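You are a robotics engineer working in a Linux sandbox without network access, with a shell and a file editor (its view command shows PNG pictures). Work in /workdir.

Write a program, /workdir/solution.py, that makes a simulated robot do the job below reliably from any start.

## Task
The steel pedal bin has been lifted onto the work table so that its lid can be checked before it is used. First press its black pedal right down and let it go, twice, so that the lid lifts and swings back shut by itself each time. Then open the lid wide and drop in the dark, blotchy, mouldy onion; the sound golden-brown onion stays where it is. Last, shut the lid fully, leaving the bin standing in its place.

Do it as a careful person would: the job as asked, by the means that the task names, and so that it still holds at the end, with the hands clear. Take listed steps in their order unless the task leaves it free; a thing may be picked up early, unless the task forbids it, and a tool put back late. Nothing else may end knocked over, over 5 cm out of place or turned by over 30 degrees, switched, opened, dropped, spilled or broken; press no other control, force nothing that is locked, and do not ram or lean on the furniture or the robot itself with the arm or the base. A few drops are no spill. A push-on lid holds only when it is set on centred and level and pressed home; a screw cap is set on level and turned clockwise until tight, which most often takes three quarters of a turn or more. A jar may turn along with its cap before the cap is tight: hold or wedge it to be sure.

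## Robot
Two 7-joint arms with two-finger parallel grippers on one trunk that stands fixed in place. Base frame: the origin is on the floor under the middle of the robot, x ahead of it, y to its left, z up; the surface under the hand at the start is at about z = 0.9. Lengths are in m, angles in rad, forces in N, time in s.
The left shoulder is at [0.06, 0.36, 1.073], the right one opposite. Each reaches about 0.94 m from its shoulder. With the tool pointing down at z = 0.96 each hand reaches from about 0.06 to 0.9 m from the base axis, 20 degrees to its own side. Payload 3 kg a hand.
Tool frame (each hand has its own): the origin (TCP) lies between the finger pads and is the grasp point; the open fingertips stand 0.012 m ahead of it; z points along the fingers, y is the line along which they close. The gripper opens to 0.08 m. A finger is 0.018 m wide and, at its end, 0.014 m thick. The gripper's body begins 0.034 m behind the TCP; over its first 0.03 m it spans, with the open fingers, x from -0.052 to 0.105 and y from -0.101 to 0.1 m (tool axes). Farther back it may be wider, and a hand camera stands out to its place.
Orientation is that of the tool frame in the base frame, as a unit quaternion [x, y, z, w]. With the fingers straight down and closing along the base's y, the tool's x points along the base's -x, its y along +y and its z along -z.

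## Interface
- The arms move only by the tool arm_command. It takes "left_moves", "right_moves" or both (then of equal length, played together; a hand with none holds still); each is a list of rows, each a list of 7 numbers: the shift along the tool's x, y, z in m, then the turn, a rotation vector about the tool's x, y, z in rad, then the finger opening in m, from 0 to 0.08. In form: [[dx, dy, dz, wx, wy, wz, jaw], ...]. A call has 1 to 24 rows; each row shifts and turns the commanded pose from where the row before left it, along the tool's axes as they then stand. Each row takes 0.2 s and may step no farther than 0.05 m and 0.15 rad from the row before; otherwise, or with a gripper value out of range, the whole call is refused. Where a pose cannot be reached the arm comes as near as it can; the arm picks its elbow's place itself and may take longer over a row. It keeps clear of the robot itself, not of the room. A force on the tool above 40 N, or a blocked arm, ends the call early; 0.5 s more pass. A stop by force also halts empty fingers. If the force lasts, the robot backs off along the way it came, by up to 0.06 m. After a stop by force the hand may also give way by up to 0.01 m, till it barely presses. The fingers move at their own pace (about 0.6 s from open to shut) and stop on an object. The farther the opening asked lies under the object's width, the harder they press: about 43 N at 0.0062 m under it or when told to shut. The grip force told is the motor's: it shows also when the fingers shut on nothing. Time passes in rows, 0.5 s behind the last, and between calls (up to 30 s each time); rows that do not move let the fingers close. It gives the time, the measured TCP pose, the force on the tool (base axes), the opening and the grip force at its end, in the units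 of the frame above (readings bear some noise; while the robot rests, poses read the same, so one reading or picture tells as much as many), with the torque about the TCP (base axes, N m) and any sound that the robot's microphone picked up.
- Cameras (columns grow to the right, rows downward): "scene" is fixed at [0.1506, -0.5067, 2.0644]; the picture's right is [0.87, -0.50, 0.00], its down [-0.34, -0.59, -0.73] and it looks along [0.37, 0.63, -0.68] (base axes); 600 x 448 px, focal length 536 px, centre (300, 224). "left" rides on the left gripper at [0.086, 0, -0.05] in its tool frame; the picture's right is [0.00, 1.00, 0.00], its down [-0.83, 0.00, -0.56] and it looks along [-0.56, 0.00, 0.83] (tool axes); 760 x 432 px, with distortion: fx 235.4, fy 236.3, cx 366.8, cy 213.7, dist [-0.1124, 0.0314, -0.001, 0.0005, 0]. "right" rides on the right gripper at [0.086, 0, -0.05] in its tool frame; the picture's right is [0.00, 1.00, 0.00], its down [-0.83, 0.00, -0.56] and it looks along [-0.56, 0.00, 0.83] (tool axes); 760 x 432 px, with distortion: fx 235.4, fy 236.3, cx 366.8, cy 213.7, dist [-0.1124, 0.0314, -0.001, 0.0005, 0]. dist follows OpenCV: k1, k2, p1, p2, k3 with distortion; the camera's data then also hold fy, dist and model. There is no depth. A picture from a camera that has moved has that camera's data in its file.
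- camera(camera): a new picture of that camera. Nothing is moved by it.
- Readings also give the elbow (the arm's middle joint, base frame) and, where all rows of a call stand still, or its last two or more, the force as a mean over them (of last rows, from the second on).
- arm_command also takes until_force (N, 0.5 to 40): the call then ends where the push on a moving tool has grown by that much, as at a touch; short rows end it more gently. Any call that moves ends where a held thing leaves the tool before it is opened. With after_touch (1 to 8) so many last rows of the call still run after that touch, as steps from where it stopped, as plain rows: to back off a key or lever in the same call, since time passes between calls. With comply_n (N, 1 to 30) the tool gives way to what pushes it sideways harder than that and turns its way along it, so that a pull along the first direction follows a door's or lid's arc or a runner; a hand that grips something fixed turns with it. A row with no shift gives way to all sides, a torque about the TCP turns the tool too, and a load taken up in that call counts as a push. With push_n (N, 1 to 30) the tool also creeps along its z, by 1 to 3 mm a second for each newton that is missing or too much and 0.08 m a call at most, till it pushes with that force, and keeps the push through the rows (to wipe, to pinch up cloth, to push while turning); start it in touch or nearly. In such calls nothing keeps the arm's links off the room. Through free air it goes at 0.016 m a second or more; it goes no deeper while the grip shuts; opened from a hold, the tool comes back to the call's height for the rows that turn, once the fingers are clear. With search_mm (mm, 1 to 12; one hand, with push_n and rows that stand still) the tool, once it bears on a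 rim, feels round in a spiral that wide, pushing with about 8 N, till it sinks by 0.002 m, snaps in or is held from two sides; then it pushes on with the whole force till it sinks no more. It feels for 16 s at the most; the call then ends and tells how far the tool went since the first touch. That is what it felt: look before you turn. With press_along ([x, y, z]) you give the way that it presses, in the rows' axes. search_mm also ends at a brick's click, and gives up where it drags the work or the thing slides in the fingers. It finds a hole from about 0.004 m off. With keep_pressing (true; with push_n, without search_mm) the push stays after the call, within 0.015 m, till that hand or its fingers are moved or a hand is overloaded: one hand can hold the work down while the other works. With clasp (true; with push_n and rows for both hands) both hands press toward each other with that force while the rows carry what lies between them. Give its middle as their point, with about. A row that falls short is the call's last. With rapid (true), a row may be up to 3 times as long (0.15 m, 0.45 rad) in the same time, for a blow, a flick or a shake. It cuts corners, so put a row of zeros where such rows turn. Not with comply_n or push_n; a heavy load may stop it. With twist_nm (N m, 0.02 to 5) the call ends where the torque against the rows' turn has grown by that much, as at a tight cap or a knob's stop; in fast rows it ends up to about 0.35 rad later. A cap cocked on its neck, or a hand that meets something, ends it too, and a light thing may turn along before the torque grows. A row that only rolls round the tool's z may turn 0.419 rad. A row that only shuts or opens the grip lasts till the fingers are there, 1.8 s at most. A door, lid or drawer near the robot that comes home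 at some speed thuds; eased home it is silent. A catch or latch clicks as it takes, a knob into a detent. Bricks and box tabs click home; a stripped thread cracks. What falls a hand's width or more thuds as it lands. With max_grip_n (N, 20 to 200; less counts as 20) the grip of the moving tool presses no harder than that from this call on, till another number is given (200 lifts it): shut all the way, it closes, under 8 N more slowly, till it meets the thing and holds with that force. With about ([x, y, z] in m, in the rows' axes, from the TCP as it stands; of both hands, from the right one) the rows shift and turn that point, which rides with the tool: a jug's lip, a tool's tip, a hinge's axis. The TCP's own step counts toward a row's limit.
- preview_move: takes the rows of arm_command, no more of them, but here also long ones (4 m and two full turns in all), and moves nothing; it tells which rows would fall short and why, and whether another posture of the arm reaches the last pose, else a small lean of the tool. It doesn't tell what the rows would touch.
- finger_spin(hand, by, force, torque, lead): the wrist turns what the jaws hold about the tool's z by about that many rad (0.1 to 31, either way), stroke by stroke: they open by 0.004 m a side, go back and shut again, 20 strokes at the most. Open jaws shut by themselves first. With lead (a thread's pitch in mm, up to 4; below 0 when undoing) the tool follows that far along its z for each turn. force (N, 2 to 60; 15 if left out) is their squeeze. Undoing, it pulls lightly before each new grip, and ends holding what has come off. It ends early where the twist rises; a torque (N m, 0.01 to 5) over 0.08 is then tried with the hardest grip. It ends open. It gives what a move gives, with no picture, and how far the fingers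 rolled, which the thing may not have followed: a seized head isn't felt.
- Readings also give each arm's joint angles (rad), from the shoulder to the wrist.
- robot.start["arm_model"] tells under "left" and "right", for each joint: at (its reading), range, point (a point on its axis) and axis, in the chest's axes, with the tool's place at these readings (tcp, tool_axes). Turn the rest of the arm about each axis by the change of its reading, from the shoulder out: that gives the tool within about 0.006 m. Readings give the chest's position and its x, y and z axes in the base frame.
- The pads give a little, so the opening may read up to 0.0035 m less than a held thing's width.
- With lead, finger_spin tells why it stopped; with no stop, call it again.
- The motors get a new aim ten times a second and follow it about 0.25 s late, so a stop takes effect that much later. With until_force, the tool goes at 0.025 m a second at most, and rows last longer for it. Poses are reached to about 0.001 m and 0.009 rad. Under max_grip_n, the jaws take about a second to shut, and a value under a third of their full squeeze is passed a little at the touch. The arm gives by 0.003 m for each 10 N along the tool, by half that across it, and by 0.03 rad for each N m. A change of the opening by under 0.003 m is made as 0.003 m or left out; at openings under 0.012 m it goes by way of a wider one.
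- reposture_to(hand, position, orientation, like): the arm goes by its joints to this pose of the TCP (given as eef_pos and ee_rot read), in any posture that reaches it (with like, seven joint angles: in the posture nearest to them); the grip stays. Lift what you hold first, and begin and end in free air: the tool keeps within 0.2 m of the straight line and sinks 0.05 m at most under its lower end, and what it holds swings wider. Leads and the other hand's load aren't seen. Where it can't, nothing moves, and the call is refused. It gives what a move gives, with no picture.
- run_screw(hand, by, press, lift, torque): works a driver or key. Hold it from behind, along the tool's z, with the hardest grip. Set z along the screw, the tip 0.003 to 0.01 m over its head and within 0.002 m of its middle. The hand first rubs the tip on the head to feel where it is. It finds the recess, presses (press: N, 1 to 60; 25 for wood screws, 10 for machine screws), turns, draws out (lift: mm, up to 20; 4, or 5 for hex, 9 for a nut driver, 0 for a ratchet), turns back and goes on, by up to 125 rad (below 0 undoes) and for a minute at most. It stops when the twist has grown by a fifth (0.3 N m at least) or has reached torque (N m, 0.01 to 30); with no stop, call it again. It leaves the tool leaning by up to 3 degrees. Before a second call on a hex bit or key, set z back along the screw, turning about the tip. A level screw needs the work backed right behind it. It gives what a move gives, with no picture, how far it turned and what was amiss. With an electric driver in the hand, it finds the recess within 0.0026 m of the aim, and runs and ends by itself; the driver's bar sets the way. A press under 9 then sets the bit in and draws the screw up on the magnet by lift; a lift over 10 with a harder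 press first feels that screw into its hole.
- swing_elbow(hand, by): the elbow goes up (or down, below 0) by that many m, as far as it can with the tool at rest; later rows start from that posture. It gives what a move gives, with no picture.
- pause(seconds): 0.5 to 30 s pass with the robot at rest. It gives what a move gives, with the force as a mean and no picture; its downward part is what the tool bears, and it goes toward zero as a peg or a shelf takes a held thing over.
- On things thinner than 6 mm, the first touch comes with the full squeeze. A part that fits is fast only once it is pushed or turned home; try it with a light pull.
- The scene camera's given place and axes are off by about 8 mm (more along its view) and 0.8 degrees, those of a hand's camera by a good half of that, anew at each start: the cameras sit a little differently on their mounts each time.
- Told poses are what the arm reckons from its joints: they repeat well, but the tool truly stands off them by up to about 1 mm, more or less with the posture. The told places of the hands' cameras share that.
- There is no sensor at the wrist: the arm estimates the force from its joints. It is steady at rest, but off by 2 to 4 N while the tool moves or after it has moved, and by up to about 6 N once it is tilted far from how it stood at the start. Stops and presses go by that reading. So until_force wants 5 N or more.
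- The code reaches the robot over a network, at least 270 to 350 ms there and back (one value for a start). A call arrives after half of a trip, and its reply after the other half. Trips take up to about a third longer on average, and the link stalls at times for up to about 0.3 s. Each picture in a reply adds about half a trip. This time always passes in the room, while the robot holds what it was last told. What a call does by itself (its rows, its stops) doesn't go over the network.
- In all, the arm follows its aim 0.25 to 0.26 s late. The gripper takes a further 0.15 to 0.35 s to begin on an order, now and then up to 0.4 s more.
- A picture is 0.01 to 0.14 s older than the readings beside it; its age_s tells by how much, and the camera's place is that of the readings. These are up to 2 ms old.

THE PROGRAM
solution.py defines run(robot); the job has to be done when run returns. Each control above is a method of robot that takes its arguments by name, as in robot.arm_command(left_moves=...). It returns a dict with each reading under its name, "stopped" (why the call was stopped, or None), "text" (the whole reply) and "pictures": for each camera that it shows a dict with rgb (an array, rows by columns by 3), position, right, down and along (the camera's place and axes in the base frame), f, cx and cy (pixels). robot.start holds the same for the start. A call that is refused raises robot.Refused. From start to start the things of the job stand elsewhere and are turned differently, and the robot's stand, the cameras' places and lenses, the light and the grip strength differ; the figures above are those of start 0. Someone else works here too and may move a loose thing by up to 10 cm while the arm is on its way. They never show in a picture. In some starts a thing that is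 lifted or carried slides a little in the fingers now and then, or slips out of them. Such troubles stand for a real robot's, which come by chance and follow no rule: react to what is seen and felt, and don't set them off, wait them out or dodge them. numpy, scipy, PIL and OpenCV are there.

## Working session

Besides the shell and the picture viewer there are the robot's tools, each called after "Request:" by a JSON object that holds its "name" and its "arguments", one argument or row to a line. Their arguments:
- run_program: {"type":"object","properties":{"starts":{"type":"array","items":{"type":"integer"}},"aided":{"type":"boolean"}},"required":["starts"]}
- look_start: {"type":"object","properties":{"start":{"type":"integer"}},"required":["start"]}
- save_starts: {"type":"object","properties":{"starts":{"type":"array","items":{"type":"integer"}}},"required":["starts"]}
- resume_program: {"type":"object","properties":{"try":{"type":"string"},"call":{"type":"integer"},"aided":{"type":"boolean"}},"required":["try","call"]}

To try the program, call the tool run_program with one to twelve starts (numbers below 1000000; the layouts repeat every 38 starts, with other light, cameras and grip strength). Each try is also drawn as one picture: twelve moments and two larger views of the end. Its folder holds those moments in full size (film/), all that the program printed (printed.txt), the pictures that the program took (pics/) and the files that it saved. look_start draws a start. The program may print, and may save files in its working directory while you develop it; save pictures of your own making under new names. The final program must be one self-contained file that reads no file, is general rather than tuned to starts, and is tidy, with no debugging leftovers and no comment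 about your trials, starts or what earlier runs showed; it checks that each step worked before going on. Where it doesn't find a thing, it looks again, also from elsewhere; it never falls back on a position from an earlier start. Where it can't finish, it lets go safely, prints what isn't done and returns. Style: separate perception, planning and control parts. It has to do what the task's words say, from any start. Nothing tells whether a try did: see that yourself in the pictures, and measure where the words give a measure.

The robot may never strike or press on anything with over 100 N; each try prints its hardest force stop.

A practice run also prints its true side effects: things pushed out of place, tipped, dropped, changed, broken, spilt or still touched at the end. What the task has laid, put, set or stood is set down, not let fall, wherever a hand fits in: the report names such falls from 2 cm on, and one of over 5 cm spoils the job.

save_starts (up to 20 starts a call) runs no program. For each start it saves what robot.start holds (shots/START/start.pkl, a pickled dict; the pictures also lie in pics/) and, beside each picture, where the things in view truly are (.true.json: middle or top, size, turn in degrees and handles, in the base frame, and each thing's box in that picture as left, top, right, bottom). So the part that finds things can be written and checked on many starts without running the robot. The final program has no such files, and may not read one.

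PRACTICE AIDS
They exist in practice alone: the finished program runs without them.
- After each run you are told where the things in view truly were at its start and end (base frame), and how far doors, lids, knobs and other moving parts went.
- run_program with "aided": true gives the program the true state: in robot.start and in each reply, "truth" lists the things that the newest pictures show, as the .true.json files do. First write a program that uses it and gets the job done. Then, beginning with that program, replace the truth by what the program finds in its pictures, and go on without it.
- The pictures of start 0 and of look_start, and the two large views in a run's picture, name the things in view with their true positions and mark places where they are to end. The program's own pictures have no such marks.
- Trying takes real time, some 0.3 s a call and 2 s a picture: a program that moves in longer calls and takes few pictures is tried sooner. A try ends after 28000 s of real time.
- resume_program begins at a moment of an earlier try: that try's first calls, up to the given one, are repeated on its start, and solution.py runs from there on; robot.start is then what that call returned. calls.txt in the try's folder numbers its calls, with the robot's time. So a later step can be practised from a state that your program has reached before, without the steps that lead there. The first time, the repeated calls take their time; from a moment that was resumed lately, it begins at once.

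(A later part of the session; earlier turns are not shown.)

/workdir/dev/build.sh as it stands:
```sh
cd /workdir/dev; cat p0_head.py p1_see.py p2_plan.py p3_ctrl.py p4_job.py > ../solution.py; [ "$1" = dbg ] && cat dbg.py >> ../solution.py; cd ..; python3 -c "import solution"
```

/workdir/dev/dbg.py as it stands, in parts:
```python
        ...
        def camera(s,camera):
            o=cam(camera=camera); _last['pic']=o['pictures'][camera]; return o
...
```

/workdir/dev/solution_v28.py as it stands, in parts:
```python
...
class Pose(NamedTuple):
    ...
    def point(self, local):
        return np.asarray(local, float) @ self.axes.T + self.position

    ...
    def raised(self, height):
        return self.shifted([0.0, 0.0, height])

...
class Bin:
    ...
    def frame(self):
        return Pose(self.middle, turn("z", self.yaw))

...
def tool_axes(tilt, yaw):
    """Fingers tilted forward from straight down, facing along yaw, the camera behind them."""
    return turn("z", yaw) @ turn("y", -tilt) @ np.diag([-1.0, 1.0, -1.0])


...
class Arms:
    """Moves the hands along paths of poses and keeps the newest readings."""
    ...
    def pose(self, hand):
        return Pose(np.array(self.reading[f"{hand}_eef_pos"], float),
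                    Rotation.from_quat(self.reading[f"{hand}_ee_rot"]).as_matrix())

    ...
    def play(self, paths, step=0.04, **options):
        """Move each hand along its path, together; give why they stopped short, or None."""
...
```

Request:
{"name": "run_program", "arguments": {
  "starts": [800485,165383,835173,256168,649956,741859,900545,161340,820853,307127,208887,760433],
  "aided": false
}}

```text
start 800485: the program ran to its end; ended at 140 s after 68 calls; force stops 0; side effects: none; picture: runs/035_start800485/film.png
truly, at the start (base frame, m): pedal middle [0.45, -0.1, 0.939], turned to -0.0 degrees (shut 0.0, open 6.0); pedal bin lid middle [0.599, -0.1, 1.263], turned to -0.0 degrees (shut 0.0, open 94.0); mouldy onion middle [0.45, 0.15, 0.939], turned -90.0 degrees; pedal bin middle [0.6, -0.1, 1.072], turned -90.0 degrees; kitchen scale tare button middle [0.594, 0.275, 0.919], slid to -0.0 (shut 0.0, open 0.002); large glass mixing bowl middle [0.75, -0.35, 0.952], turned -90.0 degrees; onion middle [0.43, -0.4, 0.939], turned -90.0 degrees; kitchen scale middle [0.68, 0.33, 0.909], turned -90.0 degrees; drinking glass middle [0.764, -0.528, 0.954], turned -90.0 degrees
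truly, at the end (base frame, m): pedal middle [0.45, -0.1, 0.939], turned to -0.0 degrees (shut 0.0, open 6.0); pedal bin lid middle [0.599, -0.1, 1.263], turned to -0.0 degrees (shut 0.0, open 94.0); pedal bin middle [0.6, -0.1, 1.072], turned -90.0 degrees
truly, parts that move: pedal turns from 0 (shut) to 6 (open) degrees: -0 at the start, -0 to 6.4 on the way, -0 at the end; pedal bin lid turns from 0 (shut) to 94 (open) degrees: -0 at the start, -0 to 91.6 on the way, -0 at the end; kitchen scale tare button slides from 0 (shut) to 2 (open) mm: -0 at the start, -0 to -0 on the way, -0 at the end
Done: the pedal was pressed twice, the mouldy onion is in the bin, the lid is shut.

start 165383: the program ran to its end; ended at 136 s after 68 calls; force stops 0; side effects: none; picture: runs/035_start165383/film.png
truly, at the start (base frame, m): pedal middle [0.45, -0.1, 0.939], turned to -0.0 degrees (shut 0.0, open 6.0); pedal bin lid middle [0.599, -0.1, 1.263], turned to -0.0 degrees (shut 0.0, open 94.0); mouldy onion middle [0.45, 0.15, 0.939], turned -90.0 degrees; pedal bin middle [0.6, -0.1, 1.072], turned -90.0 degrees; kitchen scale tare button middle [0.594, 0.275, 0.919], slid to -0.0 (shut 0.0, open 0.002); large glass mixing bowl middle [0.75, -0.35, 0.952], turned -90.0 degrees; onion middle [0.43, -0.4, 0.939], turned -90.0 degrees; kitchen scale middle [0.68, 0.33, 0.909], turned -90.0 degrees; drinking glass middle [0.764, -0.528, 0.954], turned -90.0 degrees
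truly, at the end (base frame, m): pedal middle [0.45, -0.1, 0.939], turned to -0.0 degrees (shut 0.0, open 6.0); pedal bin lid middle [0.599, -0.1, 1.263], turned to -0.0 degrees (shut 0.0, open 94.0); pedal bin middle [0.6, -0.1, 1.072], turned -90.0 degrees
truly, parts that move: pedal turns from 0 (shut) to 6 (open) degrees: -0 at the start, -0 to 6.4 on the way, -0 at the end; pedal bin lid turns from 0 (shut) to 94 (open) degrees: -0 at the start, -0 to 91 on the way, -0 at the end; kitchen scale tare button slides from 0 (shut) to 2 (open) mm: -0 at the start, -0 to -0 on the way, -0 at the end
Done: the pedal was pressed twice, the mouldy onion is in the bin, the lid is shut.

start 835173: the program ran to its end; ended at 150 s after 68 calls; force stops 0; side effects: none; picture: runs/035_start835173/film.png
truly, at the start (base frame, m): pedal middle [0.6, -0.15, 0.939], turned to -0.0 degrees (shut 0.0, open 6.0); pedal bin lid middle [0.749, -0.15, 1.263], turned to -0.0 degrees (shut 0.0, open 94.0); mouldy onion middle [0.6, 0.1, 0.939], turned -90.0 degrees; pedal bin middle [0.75, -0.15, 1.072], turned -90.0 degrees; onion middle [0.58, -0.45, 0.939], turned -90.0 degrees; kitchen scale tare button middle [0.744, 0.225, 0.919], slid to -0.0 (shut 0.0, open 0.002)
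truly, at the end (base frame, m): pedal middle [0.6, -0.15, 0.939], turned to -0.0 degrees (shut 0.0, open 6.0); pedal bin lid middle [0.749, -0.15, 1.263], turned to -0.0 degrees (shut 0.0, open 94.0); pedal bin middle [0.75, -0.15, 1.072], turned -90.0 degrees
truly, parts that move: pedal turns from 0 (shut) to 6 (open) degrees: -0 at the start, -0 to 6.4 on the way, -0 at the end; pedal bin lid turns from 0 (shut) to 94 (open) degrees: -0 at the start, -0 to 91.3 on the way, -0 at the end; kitchen scale tare button slides from 0 (shut) to 2 (open) mm: -0 at the start, -0 to -0 on the way, -0 at the end
Done: the pedal was pressed twice, the mouldy onion is in the bin, the lid is shut.

start 256168: the program ran to its end; ended at 134 s after 68 calls; force stops 0; side effects: none; picture: runs/035_start256168/film.png
truly, at the start (base frame, m): pedal middle [0.45, 0.0, 0.939], turned to -0.0 degrees (shut 0.0, open 6.0); pedal bin lid middle [0.599, 0.0, 1.263], turned to -0.0 degrees (shut 0.0, open 94.0); mouldy onion middle [0.45, 0.25, 0.939], turned -90.0 degrees; pedal bin middle [0.6, 0.0, 1.072], turned -90.0 degrees; kitchen scale tare button middle [0.594, 0.375, 0.919], slid to -0.0 (shut 0.0, open 0.002); onion middle [0.43, -0.3, 0.939], turned -90.0 degrees; large glass mixing bowl middle [0.75, -0.25, 0.952], turned -90.0 degrees; kitchen scale middle [0.68, 0.43, 0.909], turned -90.0 degrees; drinking glass middle [0.764, -0.428, 0.954], turned -90.0 degrees; tablespoon middle [0.69, 0.26, 0.909], turned -2.0 degrees
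truly, at the end (base frame, m): pedal middle [0.45, 0.0, 0.939], turned to -0.0 degrees (shut 0.0, open 6.0); pedal bin lid middle [0.599, 0.0, 1.263], turned to -0.0 degrees (shut 0.0, open 94.0); pedal bin middle [0.6, 0.0, 1.072], turned -90.0 degrees
truly, parts that move: pedal turns from 0 (shut) to 6 (open) degrees: -0 at the start, -0 to 6.4 on the way, -0 at the end; pedal bin lid turns from 0 (shut) to 94 (open) degrees: -0 at the start, -0 to 91.5 on the way, -0 at the end; kitchen scale tare button slides from 0 (shut) to 2 (open) mm: -0 at the start, -0 to -0 on the way, -0 at the end
Done: the pedal was pressed twice, the mouldy onion is in the bin, the lid is shut.

start 649956: the program ran to its end; ended at 158 s after 68 calls; force stops 0; side effects: none; picture: runs/035_start649956/film.png
truly, at the start (base frame, m): pedal middle [0.6, -0.1, 0.939], turned to -0.0 degrees (shut 0.0, open 6.0); pedal bin lid middle [0.749, -0.1, 1.263], turned to -0.0 degrees (shut 0.0, open 94.0); mouldy onion middle [0.6, 0.15, 0.939], turned -90.0 degrees; pedal bin middle [0.75, -0.1, 1.072], turned -90.0 degrees; onion middle [0.58, -0.4, 0.939], turned -90.0 degrees; kitchen scale tare button middle [0.744, 0.275, 0.919], slid to -0.0 (shut 0.0, open 0.002)
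truly, at the end (base frame, m): pedal middle [0.6, -0.1, 0.939], turned to -0.0 degrees (shut 0.0, open 6.0); pedal bin lid middle [0.749, -0.1, 1.263], turned to -0.0 degrees (shut 0.0, open 94.0); pedal bin middle [0.75, -0.1, 1.072], turned -90.0 degrees
truly, parts that move: pedal turns from 0 (shut) to 6 (open) degrees: -0 at the start, -0 to 6.3 on the way, -0 at the end; pedal bin lid turns from 0 (shut) to 94 (open) degrees: -0 at the start, -0 to 91.1 on the way, -0 at the end; kitchen scale tare button slides from 0 (shut) to 2 (open) mm: -0 at the start, -0 to -0 on the way, -0 at the end
Done: the pedal was pressed twice, the mouldy onion is in the bin, the lid is shut.

start 741859: the program ran to its end; ended at 138 s after 68 calls; force stops 0; side effects: none; picture: runs/035_start741859/film.png
truly, at the start (base frame, m): pedal middle [0.5, -0.05, 0.939], turned to -0.0 degrees (shut 0.0, open 6.0); pedal bin lid middle [0.649, -0.05, 1.263], turned to -0.0 degrees (shut 0.0, open 94.0); mouldy onion middle [0.5, 0.2, 0.939], turned -90.0 degrees; pedal bin middle [0.65, -0.05, 1.072], turned -90.0 degrees; onion middle [0.48, -0.35, 0.939], turned -90.0 degrees; kitchen scale tare button middle [0.644, 0.325, 0.919], slid to -0.0 (shut 0.0, open 0.002); kitchen scale middle [0.73, 0.38, 0.909], turned -90.0 degrees; large glass mixing bowl middle [0.8, -0.3, 0.952], turned -90.0 degrees
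truly, at the end (base frame, m): pedal middle [0.5, -0.05, 0.939], turned to -0.0 degrees (shut 0.0, open 6.0); pedal bin lid middle [0.649, -0.05, 1.263], turned to -0.0 degrees (shut 0.0, open 94.0); pedal bin middle [0.65, -0.05, 1.072], turned -90.0 degrees
truly, parts that move: pedal turns from 0 (shut) to 6 (open) degrees: -0 at the start, -0 to 6.4 on the way, -0 at the end; pedal bin lid turns from 0 (shut) to 94 (open) degrees: -0 at the start, -0 to 91 on the way, -0 at the end; kitchen scale tare button slides from 0 (shut) to 2 (open) mm: -0 at the start, -0 to -0 on the way, -0 at the end
Done: the pedal was pressed twice, the mouldy onion is in the bin, the lid is shut.

start 900545: the program ran to its end; ended at 137 s after 68 calls; force stops 0; side effects: none; picture: runs/035_start900545/film.png
truly, at the start (base frame, m): pedal middle [0.5, 0.0, 0.939], turned to -0.0 degrees (shut 0.0, open 6.0); pedal bin lid middle [0.649, 0.0, 1.263], turned to -0.0 degrees (shut 0.0, open 94.0); mouldy onion middle [0.5, 0.25, 0.939], turned -90.0 degrees; pedal bin middle [0.65, 0.0, 1.072], turned -90.0 degrees; onion middle [0.48, -0.3, 0.939], turned -90.0 degrees; kitchen scale tare button middle [0.644, 0.375, 0.919], slid to -0.0 (shut 0.0, open 0.002); kitchen scale middle [0.73, 0.43, 0.909], turned -90.0 degrees; large glass mixing bowl middle [0.8, -0.25, 0.952], turned -90.0 degrees; drinking glass middle [0.814, -0.428, 0.954], turned -90.0 degrees
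truly, at the end (base frame, m): pedal middle [0.5, 0.0, 0.939], turned to -0.0 degrees (shut 0.0, open 6.0); pedal bin lid middle [0.649, 0.0, 1.263], turned to -0.0 degrees (shut 0.0, open 94.0); pedal bin middle [0.65, 0.0, 1.072], turned -90.0 degrees
truly, parts that move: pedal turns from 0 (shut) to 6 (open) degrees: -0 at the start, -0 to 6.4 on the way, -0 at the end; pedal bin lid turns from 0 (shut) to 94 (open) degrees: -0 at the start, -0 to 91.7 on the way, -0 at the end; kitchen scale tare button slides from 0 (shut) to 2 (open) mm: -0 at the start, -0 to -0 on the way, -0 at the end
Done: the pedal was pressed twice, the mouldy onion is in the bin, the lid is shut.

start 161340: the program ran to its end; ended at 135 s after 68 calls; force stops 0; side effects: none; picture: runs/035_start161340/film.png
truly, at the start (base frame, m): pedal middle [0.5, -0.05, 0.939], turned to -0.0 degrees (shut 0.0, open 6.0); pedal bin lid middle [0.649, -0.05, 1.263], turned to -0.0 degrees (shut 0.0, open 94.0); mouldy onion middle [0.5, 0.2, 0.939], turned -90.0 degrees; pedal bin middle [0.65, -0.05, 1.072], turned -90.0 degrees; onion middle [0.48, -0.35, 0.939], turned -90.0 degrees; kitchen scale tare button middle [0.644, 0.325, 0.919], slid to -0.0 (shut 0.0, open 0.002); kitchen scale middle [0.73, 0.38, 0.909], turned -90.0 degrees; large glass mixing bowl middle [0.8, -0.3, 0.952], turned -90.0 degrees
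truly, at the end (base frame, m): pedal middle [0.5, -0.05, 0.939], turned to -0.0 degrees (shut 0.0, open 6.0); pedal bin lid middle [0.649, -0.05, 1.263], turned to -0.0 degrees (shut 0.0, open 94.0); pedal bin middle [0.65, -0.05, 1.072], turned -90.0 degrees
truly, parts that move: pedal turns from 0 (shut) to 6 (open) degrees: -0 at the start, -0 to 6.4 on the way, -0 at the end; pedal bin lid turns from 0 (shut) to 94 (open) degrees: -0 at the start, -0 to 91.4 on the way, -0 at the end; kitchen scale tare button slides from 0 (shut) to 2 (open) mm: -0 at the start, -0 to -0 on the way, -0 at the end
Done: the pedal was pressed twice, the mouldy onion is in the bin, the lid is shut.

start 820853: the program ran to its end; ended at 139 s after 68 calls; force stops 1, the hardest at 40 N; side effects: none; picture: runs/035_start820853/film.png
truly, at the start (base frame, m): pedal middle [0.45, -0.1, 0.939], turned to -0.0 degrees (shut 0.0, open 6.0); pedal bin lid middle [0.599, -0.1, 1.263], turned to -0.0 degrees (shut 0.0, open 94.0); mouldy onion middle [0.45, 0.15, 0.939], turned -90.0 degrees; pedal bin middle [0.6, -0.1, 1.072], turned -90.0 degrees; kitchen scale tare button middle [0.594, 0.275, 0.919], slid to -0.0 (shut 0.0, open 0.002); large glass mixing bowl middle [0.75, -0.35, 0.952], turned -90.0 degrees; onion middle [0.43, -0.4, 0.939], turned -90.0 degrees; kitchen scale middle [0.68, 0.33, 0.909], turned -90.0 degrees; drinking glass middle [0.764, -0.528, 0.954], turned -90.0 degrees
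truly, at the end (base frame, m): pedal middle [0.45, -0.1, 0.939], turned to -0.0 degrees (shut 0.0, open 6.0); pedal bin lid middle [0.599, -0.1, 1.263], turned to -0.0 degrees (shut 0.0, open 94.0); pedal bin middle [0.6, -0.1, 1.072], turned -90.0 degrees
truly, parts that move: pedal turns from 0 (shut) to 6 (open) degrees: -0 at the start, -0 to 6.4 on the way, -0 at the end; pedal bin lid turns from 0 (shut) to 94 (open) degrees: -0 at the start, -0 to 94 on the way, -0 at the end; kitchen scale tare button slides from 0 (shut) to 2 (open) mm: -0 at the start, -0 to -0 on the way, -0 at the end
Done: the pedal was pressed twice, the mouldy onion is in the bin, the lid is shut.

start 307127: the program ran to its end; ended at 140 s after 68 calls; force stops 0; side effects: none; picture: runs/035_start307127/film.png
truly, at the start (base frame, m): pedal middle [0.5, -0.15, 0.939], turned to -0.0 degrees (shut 0.0, open 6.0); pedal bin lid middle [0.649, -0.15, 1.263], turned to -0.0 degrees (shut 0.0, open 94.0); mouldy onion middle [0.5, 0.1, 0.939], turned -90.0 degrees; pedal bin middle [0.65, -0.15, 1.072], turned -90.0 degrees; onion middle [0.48, -0.45, 0.939], turned -90.0 degrees; kitchen scale tare button middle [0.644, 0.225, 0.919], slid to -0.0 (shut 0.0, open 0.002); large glass mixing bowl middle [0.8, -0.4, 0.952], turned -90.0 degrees; kitchen scale middle [0.73, 0.28, 0.909], turned -90.0 degrees
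truly, at the end (base frame, m): pedal middle [0.5, -0.15, 0.939], turned to -0.0 degrees (shut 0.0, open 6.0); pedal bin lid middle [0.649, -0.15, 1.263], turned to -0.0 degrees (shut 0.0, open 94.0); pedal bin middle [0.65, -0.15, 1.072], turned -90.0 degrees
truly, parts that move: pedal turns from 0 (shut) to 6 (open) degrees: -0 at the start, -0 to 6.4 on the way, -0 at the end; pedal bin lid turns from 0 (shut) to 94 (open) degrees: -0 at the start, -0 to 94 on the way, -0 at the end; kitchen scale tare button slides from 0 (shut) to 2 (open) mm: -0 at the start, -0 to -0 on the way, -0 at the end
Done: the pedal was pressed twice, the mouldy onion is in the bin, the lid is shut.

start 208887: the program ran to its end; ended at 146 s after 68 calls; force stops 0; side effects: none; picture: runs/035_start208887/film.png
truly, at the start (base frame, m): pedal middle [0.6, -0.1, 0.939], turned to -0.0 degrees (shut 0.0, open 6.0); pedal bin lid middle [0.749, -0.1, 1.263], turned to -0.0 degrees (shut 0.0, open 94.0); mouldy onion middle [0.6, 0.15, 0.939], turned -90.0 degrees; pedal bin middle [0.75, -0.1, 1.072], turned -90.0 degrees; onion middle [0.58, -0.4, 0.939], turned -90.0 degrees; kitchen scale tare button middle [0.744, 0.275, 0.919], slid to -0.0 (shut 0.0, open 0.002)
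truly, at the end (base frame, m): pedal middle [0.6, -0.1, 0.939], turned to -0.0 degrees (shut 0.0, open 6.0); pedal bin lid middle [0.749, -0.1, 1.263], turned to -0.0 degrees (shut 0.0, open 94.0); pedal bin middle [0.75, -0.1, 1.072], turned -90.0 degrees
truly, parts that move: pedal turns from 0 (shut) to 6 (open) degrees: -0 at the start, -0 to 6.4 on the way, -0 at the end; pedal bin lid turns from 0 (shut) to 94 (open) degrees: -0 at the start, -0 to 94 on the way, -0 at the end; kitchen scale tare button slides from 0 (shut) to 2 (open) mm: -0 at the start, -0 to -0 on the way, -0 at the end
Done: the pedal was pressed twice, the mouldy onion is in the bin, the lid is shut.

start 760433: the program ran to its end; ended at 140 s after 68 calls; force stops 0; side effects: none; picture: runs/035_start760433/film.png
truly, at the start (base frame, m): pedal middle [0.45, -0.1, 0.939], turned to -0.0 degrees (shut 0.0, open 6.0); pedal bin lid middle [0.599, -0.1, 1.263], turned to -0.0 degrees (shut 0.0, open 94.0); mouldy onion middle [0.45, 0.15, 0.939], turned -90.0 degrees; pedal bin middle [0.6, -0.1, 1.072], turned -90.0 degrees; kitchen scale tare button middle [0.594, 0.275, 0.919], slid to -0.0 (shut 0.0, open 0.002); large glass mixing bowl middle [0.75, -0.35, 0.952], turned -90.0 degrees; onion middle [0.43, -0.4, 0.939], turned -90.0 degrees; kitchen scale middle [0.68, 0.33, 0.909], turned -90.0 degrees; drinking glass middle [0.764, -0.528, 0.954], turned -90.0 degrees
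truly, at the end (base frame, m): pedal middle [0.45, -0.1, 0.939], turned to -0.0 degrees (shut 0.0, open 6.0); pedal bin lid middle [0.599, -0.1, 1.263], turned to -0.0 degrees (shut 0.0, open 94.0); pedal bin middle [0.6, -0.1, 1.072], turned -90.0 degrees
truly, parts that move: pedal turns from 0 (shut) to 6 (open) degrees: -0 at the start, -0 to 6.4 on the way, -0 at the end; pedal bin lid turns from 0 (shut) to 94 (open) degrees: -0 at the start, -0 to 91.1 on the way, -0 at the end; kitchen scale tare button slides from 0 (shut) to 2 (open) mm: -0 at the start, -0 to -0 on the way, -0 at the end
Done: the pedal was pressed twice, the mouldy onion is in the bin, the lid is shut.
```

```bash
cd /workdir && python3 - <<'EOF'
from PIL import Image, ImageDraw
import glob
ds=[f'runs/035_start{s}' for s in [800485, 165383, 835173, 256168, 649956, 741859, 900545, 161340, 820853, 307127, 208887, 760433]]
W,H=400,300
m=Image.new('RGB',(4*W,3*H))
for i,d in enumerate(ds):
    im=Image.open(sorted(glob.glob(d+'/film/*.png'))[-1]).convert('RGB').resize((W,H))
    ImageDraw.Draw(im).text((4,4),d.split('start')[1],fill=(255,0,0))
    m.paste(im,(i%4*W,i//4*H))
m.save('dev/ends_035.png')
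EOF
cat > solution.py <<'EOF'
def run(robot):
    print(robot.start["stopped"], robot.start["right_eef_pos"])
EOF
```

```text
(no output)
```

View /workdir/dev/ends_035.png

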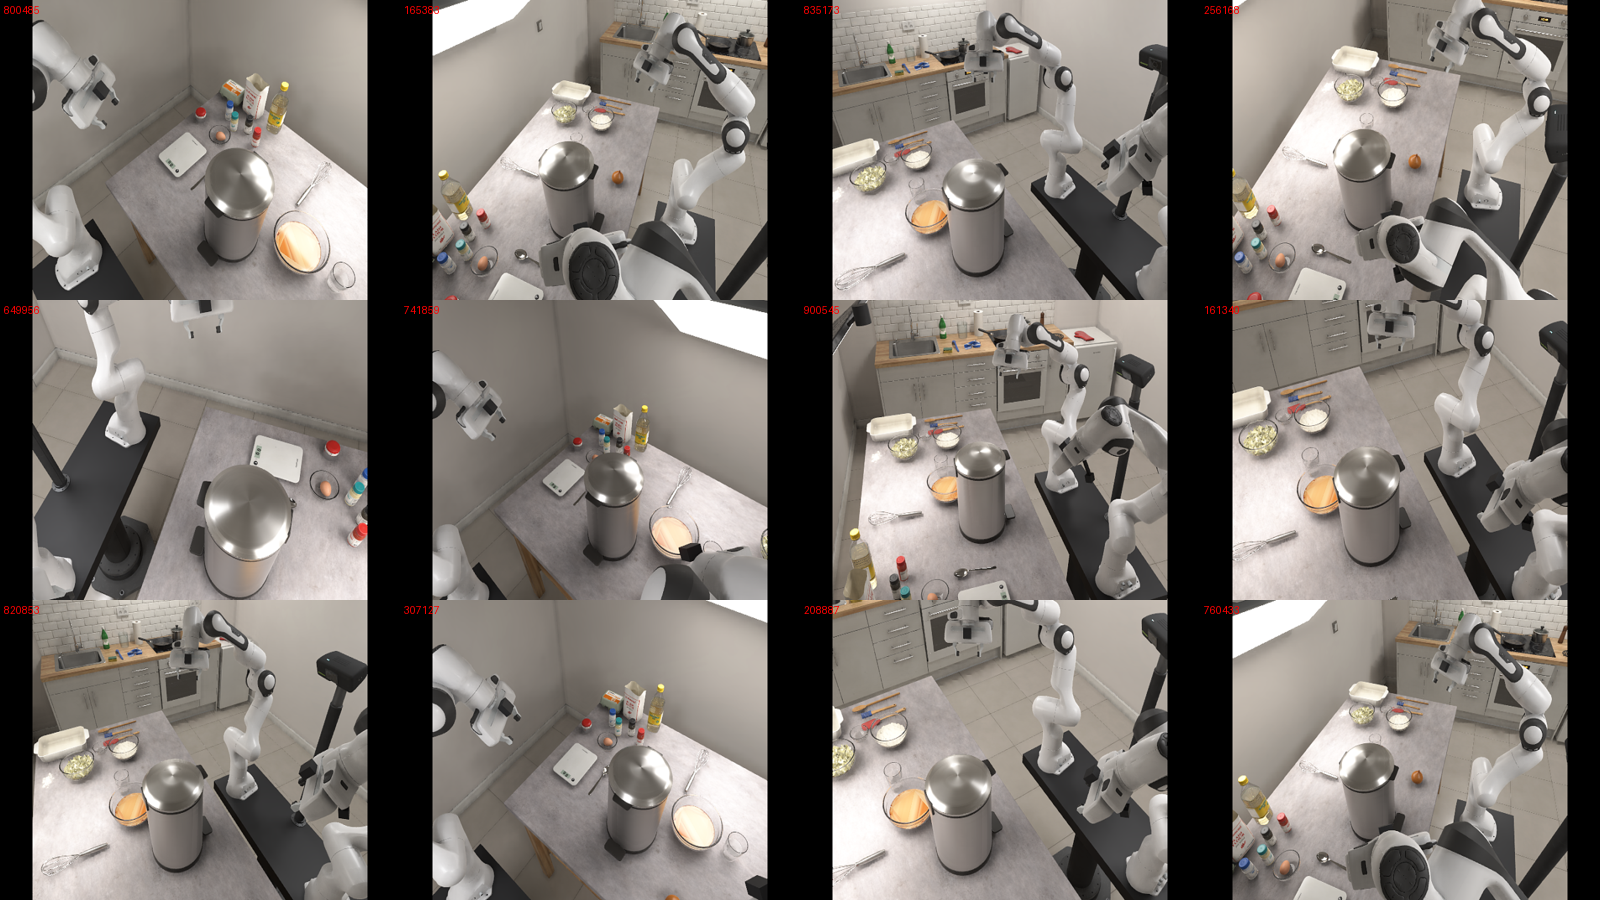

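Request:
{"name": "resume_program", "arguments": {
  "try": "runs/035_start820853",
  "call": 10,
  "aided": true
}}

```text
start 820853: the program ran to its end; ended at 19 s after 0 calls; force stops 1, the hardest at 40 N; side effects: bin pedal is still touched; picture: runs/036_start820853/film.png
truly, at the start (base frame, m): pedal middle [0.45, -0.1, 0.939], turned to -0.0 degrees (shut 0.0, open 6.0); pedal bin lid middle [0.599, -0.1, 1.263], turned to -0.0 degrees (shut 0.0, open 94.0); mouldy onion middle [0.45, 0.15, 0.939], turned -90.0 degrees; pedal bin middle [0.6, -0.1, 1.072], turned -90.0 degrees; kitchen scale tare button middle [0.594, 0.275, 0.919], slid to -0.0 (shut 0.0, open 0.002); large glass mixing bowl middle [0.75, -0.35, 0.952], turned -90.0 degrees; onion middle [0.43, -0.4, 0.939], turned -90.0 degrees; kitchen scale middle [0.68, 0.33, 0.909], turned -90.0 degrees; drinking glass middle [0.764, -0.528, 0.954], turned -90.0 degrees
truly, at the end (base frame, m): pedal middle [0.451, -0.1, 0.912], turned to 6.4 degrees (shut 0.0, open 6.0); pedal bin lid middle [0.69, -0.1, 1.371], turned to 67.4 degrees (shut 0.0, open 94.0); mouldy onion middle [0.45, 0.15, 0.939], turned -90.0 degrees; pedal bin middle [0.6, -0.1, 1.072], turned -90.0 degrees; tablespoon middle [0.69, 0.16, 0.909], turned -2.0 degrees; large glass mixing bowl middle [0.75, -0.35, 0.952], turned -90.0 degrees; kitchen scale tare button middle [0.594, 0.275, 0.919], slid to -0.0 (shut 0.0, open 0.002)
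truly, parts that move: pedal turns from 0 (shut) to 6 (open) degrees: -0 at the start, -0 to 6.4 on the way, 6.4 at the end; pedal bin lid turns from 0 (shut) to 94 (open) degrees: -0 at the start, -0 to 67.4 on the way, 67.4 at the end; kitchen scale tare button slides from 0 (shut) to 2 (open) mm: -0 at the start, -0 to -0 on the way, -0 at the end
stopped in row 10 (right hand): the force on the tool passed its limit at 40 N (the readings are from after the stop); the commanded pose is now the measured one [0.4422, -0.0999, 0.9309]
```

Request:
{"name": "resume_program", "arguments": {
  "try": "runs/035_start820853",
  "call": 15,
  "aided": true
}}

```text
start 820853: the program ran to its end; ended at 29 s after 0 calls; force stops 1, the hardest at 40 N; side effects: bin pedal is still touched; picture: runs/037_start820853/film.png
truly, at the start (base frame, m): pedal middle [0.45, -0.1, 0.939], turned to -0.0 degrees (shut 0.0, open 6.0); pedal bin lid middle [0.599, -0.1, 1.263], turned to -0.0 degrees (shut 0.0, open 94.0); mouldy onion middle [0.45, 0.15, 0.939], turned -90.0 degrees; pedal bin middle [0.6, -0.1, 1.072], turned -90.0 degrees; kitchen scale tare button middle [0.594, 0.275, 0.919], slid to -0.0 (shut 0.0, open 0.002); large glass mixing bowl middle [0.75, -0.35, 0.952], turned -90.0 degrees; onion middle [0.43, -0.4, 0.939], turned -90.0 degrees; kitchen scale middle [0.68, 0.33, 0.909], turned -90.0 degrees; drinking glass middle [0.764, -0.528, 0.954], turned -90.0 degrees
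truly, at the end (base frame, m): pedal middle [0.451, -0.1, 0.912], turned to 6.4 degrees (shut 0.0, open 6.0); pedal bin lid middle [0.689, -0.1, 1.37], turned to 66.9 degrees (shut 0.0, open 94.0); mouldy onion middle [0.45, 0.15, 0.939], turned -90.0 degrees; pedal bin middle [0.6, -0.1, 1.072], turned -90.0 degrees; onion middle [0.43, -0.4, 0.939], turned -90.0 degrees; tablespoon middle [0.69, 0.16, 0.909], turned -2.0 degrees; large glass mixing bowl middle [0.75, -0.35, 0.952], turned -90.0 degrees; kitchen scale tare button middle [0.594, 0.275, 0.919], slid to -0.0 (shut 0.0, open 0.002)
truly, parts that move: pedal turns from 0 (shut) to 6 (open) degrees: -0 at the start, -0 to 6.4 on the way, 6.4 at the end; pedal bin lid turns from 0 (shut) to 94 (open) degrees: -0 at the start, -0 to 67.4 on the way, 66.9 at the end; kitchen scale tare button slides from 0 (shut) to 2 (open) mm: -0 at the start, -0 to -0 on the way, -0 at the end
stopped in row 12 (right hand): the force on the tool changed by as much as was asked; the commanded pose now lies on the row's line, as far along as the tool got [0.4406, -0.1009, 0.9306]
```

```bash
cd /workdir && sed -n 44,52p runs/035_start760433/calls.txt && cp dev/solution_v28.py solution.py && cat >> solution.py <<'EOF'


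def run(robot):
    a = Arms(robot)
    print(robot.start.get("heard"), a.pose("left").position)
    b = Bin(0.6, -0.1, 0.9, 0)
    a.play({"left": [a.pose("left").raised(0.05), Pose(b.frame.point([0.02, 0.0, 0.46]), tool_axes(-15, -45))]})
    r = robot.camera(camera="left")
    print([t for t in r["truth"] if "onion" in str(t)])
EOF
```

```text
44 86.4 s arm_command
45 87.6 s arm_command
46 87.9 s camera
47 93.7 s arm_command
48 94.7 s arm_command
49 96.1 s arm_command
50 100.3 s arm_command
51 103.1 s arm_command
52 103.4 s camera
```

Request:
{"name": "resume_program", "arguments": {
  "try": "runs/035_start760433",
  "call": 49,
  "aided": true
}}

```text
start 760433: the program ran to its end; ended at 99 s after 2 calls; force stops 0; side effects: none; picture: runs/038_start760433/film.png
truly, at the start (base frame, m): pedal middle [0.45, -0.1, 0.939], turned to -0.0 degrees (shut 0.0, open 6.0); pedal bin lid middle [0.599, -0.1, 1.263], turned to -0.0 degrees (shut 0.0, open 94.0); mouldy onion middle [0.45, 0.15, 0.939], turned -90.0 degrees; pedal bin middle [0.6, -0.1, 1.072], turned -90.0 degrees; kitchen scale tare button middle [0.594, 0.275, 0.919], slid to -0.0 (shut 0.0, open 0.002); large glass mixing bowl middle [0.75, -0.35, 0.952], turned -90.0 degrees; onion middle [0.43, -0.4, 0.939], turned -90.0 degrees; kitchen scale middle [0.68, 0.33, 0.909], turned -90.0 degrees; drinking glass middle [0.764, -0.528, 0.954], turned -90.0 degrees
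truly, at the end (base frame, m): pedal middle [0.45, -0.1, 0.939], turned to -0.0 degrees (shut 0.0, open 6.0); pedal bin lid middle [0.742, -0.1, 1.375], turned to 91.1 degrees (shut 0.0, open 94.0); mouldy onion middle [0.519, -0.082, 0.953], turned -55.0 degrees; pedal bin middle [0.6, -0.1, 1.072], turned -90.0 degrees
truly, parts that move: pedal turns from 0 (shut) to 6 (open) degrees: -0 at the start, -0 to 6.4 on the way, -0 at the end; pedal bin lid turns from 0 (shut) to 94 (open) degrees: -0 at the start, -0 to 91.1 on the way, 91.1 at the end; kitchen scale tare button slides from 0 (shut) to 2 (open) mm: -0 at the start, -0 to -0 on the way, -0 at the end
thud [ 0.5786 -0.1006  1.2955]
[{'name': 'mouldy onion', 'centre': [0.519, -0.082, 0.953], 'size': [0.073, 0.073, 0.077], 'yaw': -55.0, 'tilt': 128, 'foot_top_z': [0.898, 1.008]}]
```

```bash
cd /workdir && sh dev/build.sh && cmp solution.py dev/solution_v28.py && echo restored && grep -nE "open\(|pickle|truth|print\(" solution.py
```

```text
restored
398:def mouth_is_open(view, bin_):
418:    return abs(angle) < 1.5 and agreed >= max(8, 0.3 * in_view) and not mouth_is_open(view, bin_)
433:    if likeness[best] < 0.25 or not mouth_is_open(view, bin_):
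831:                print("Not done:", "; ".join(name for name, _ in steps[done:]))
833:        print("Done: the pedal was pressed twice, the mouldy onion is in the bin, the lid is shut.")
841:                print(f"Trouble trying to {name}: {trouble}")
910:        if mouth_is_open(view, self.bin):
961:        if mouth_is_open(view, self.bin):
986:            print("The onion left the fingers over the bin's mouth, and it isn't on the table.")
```

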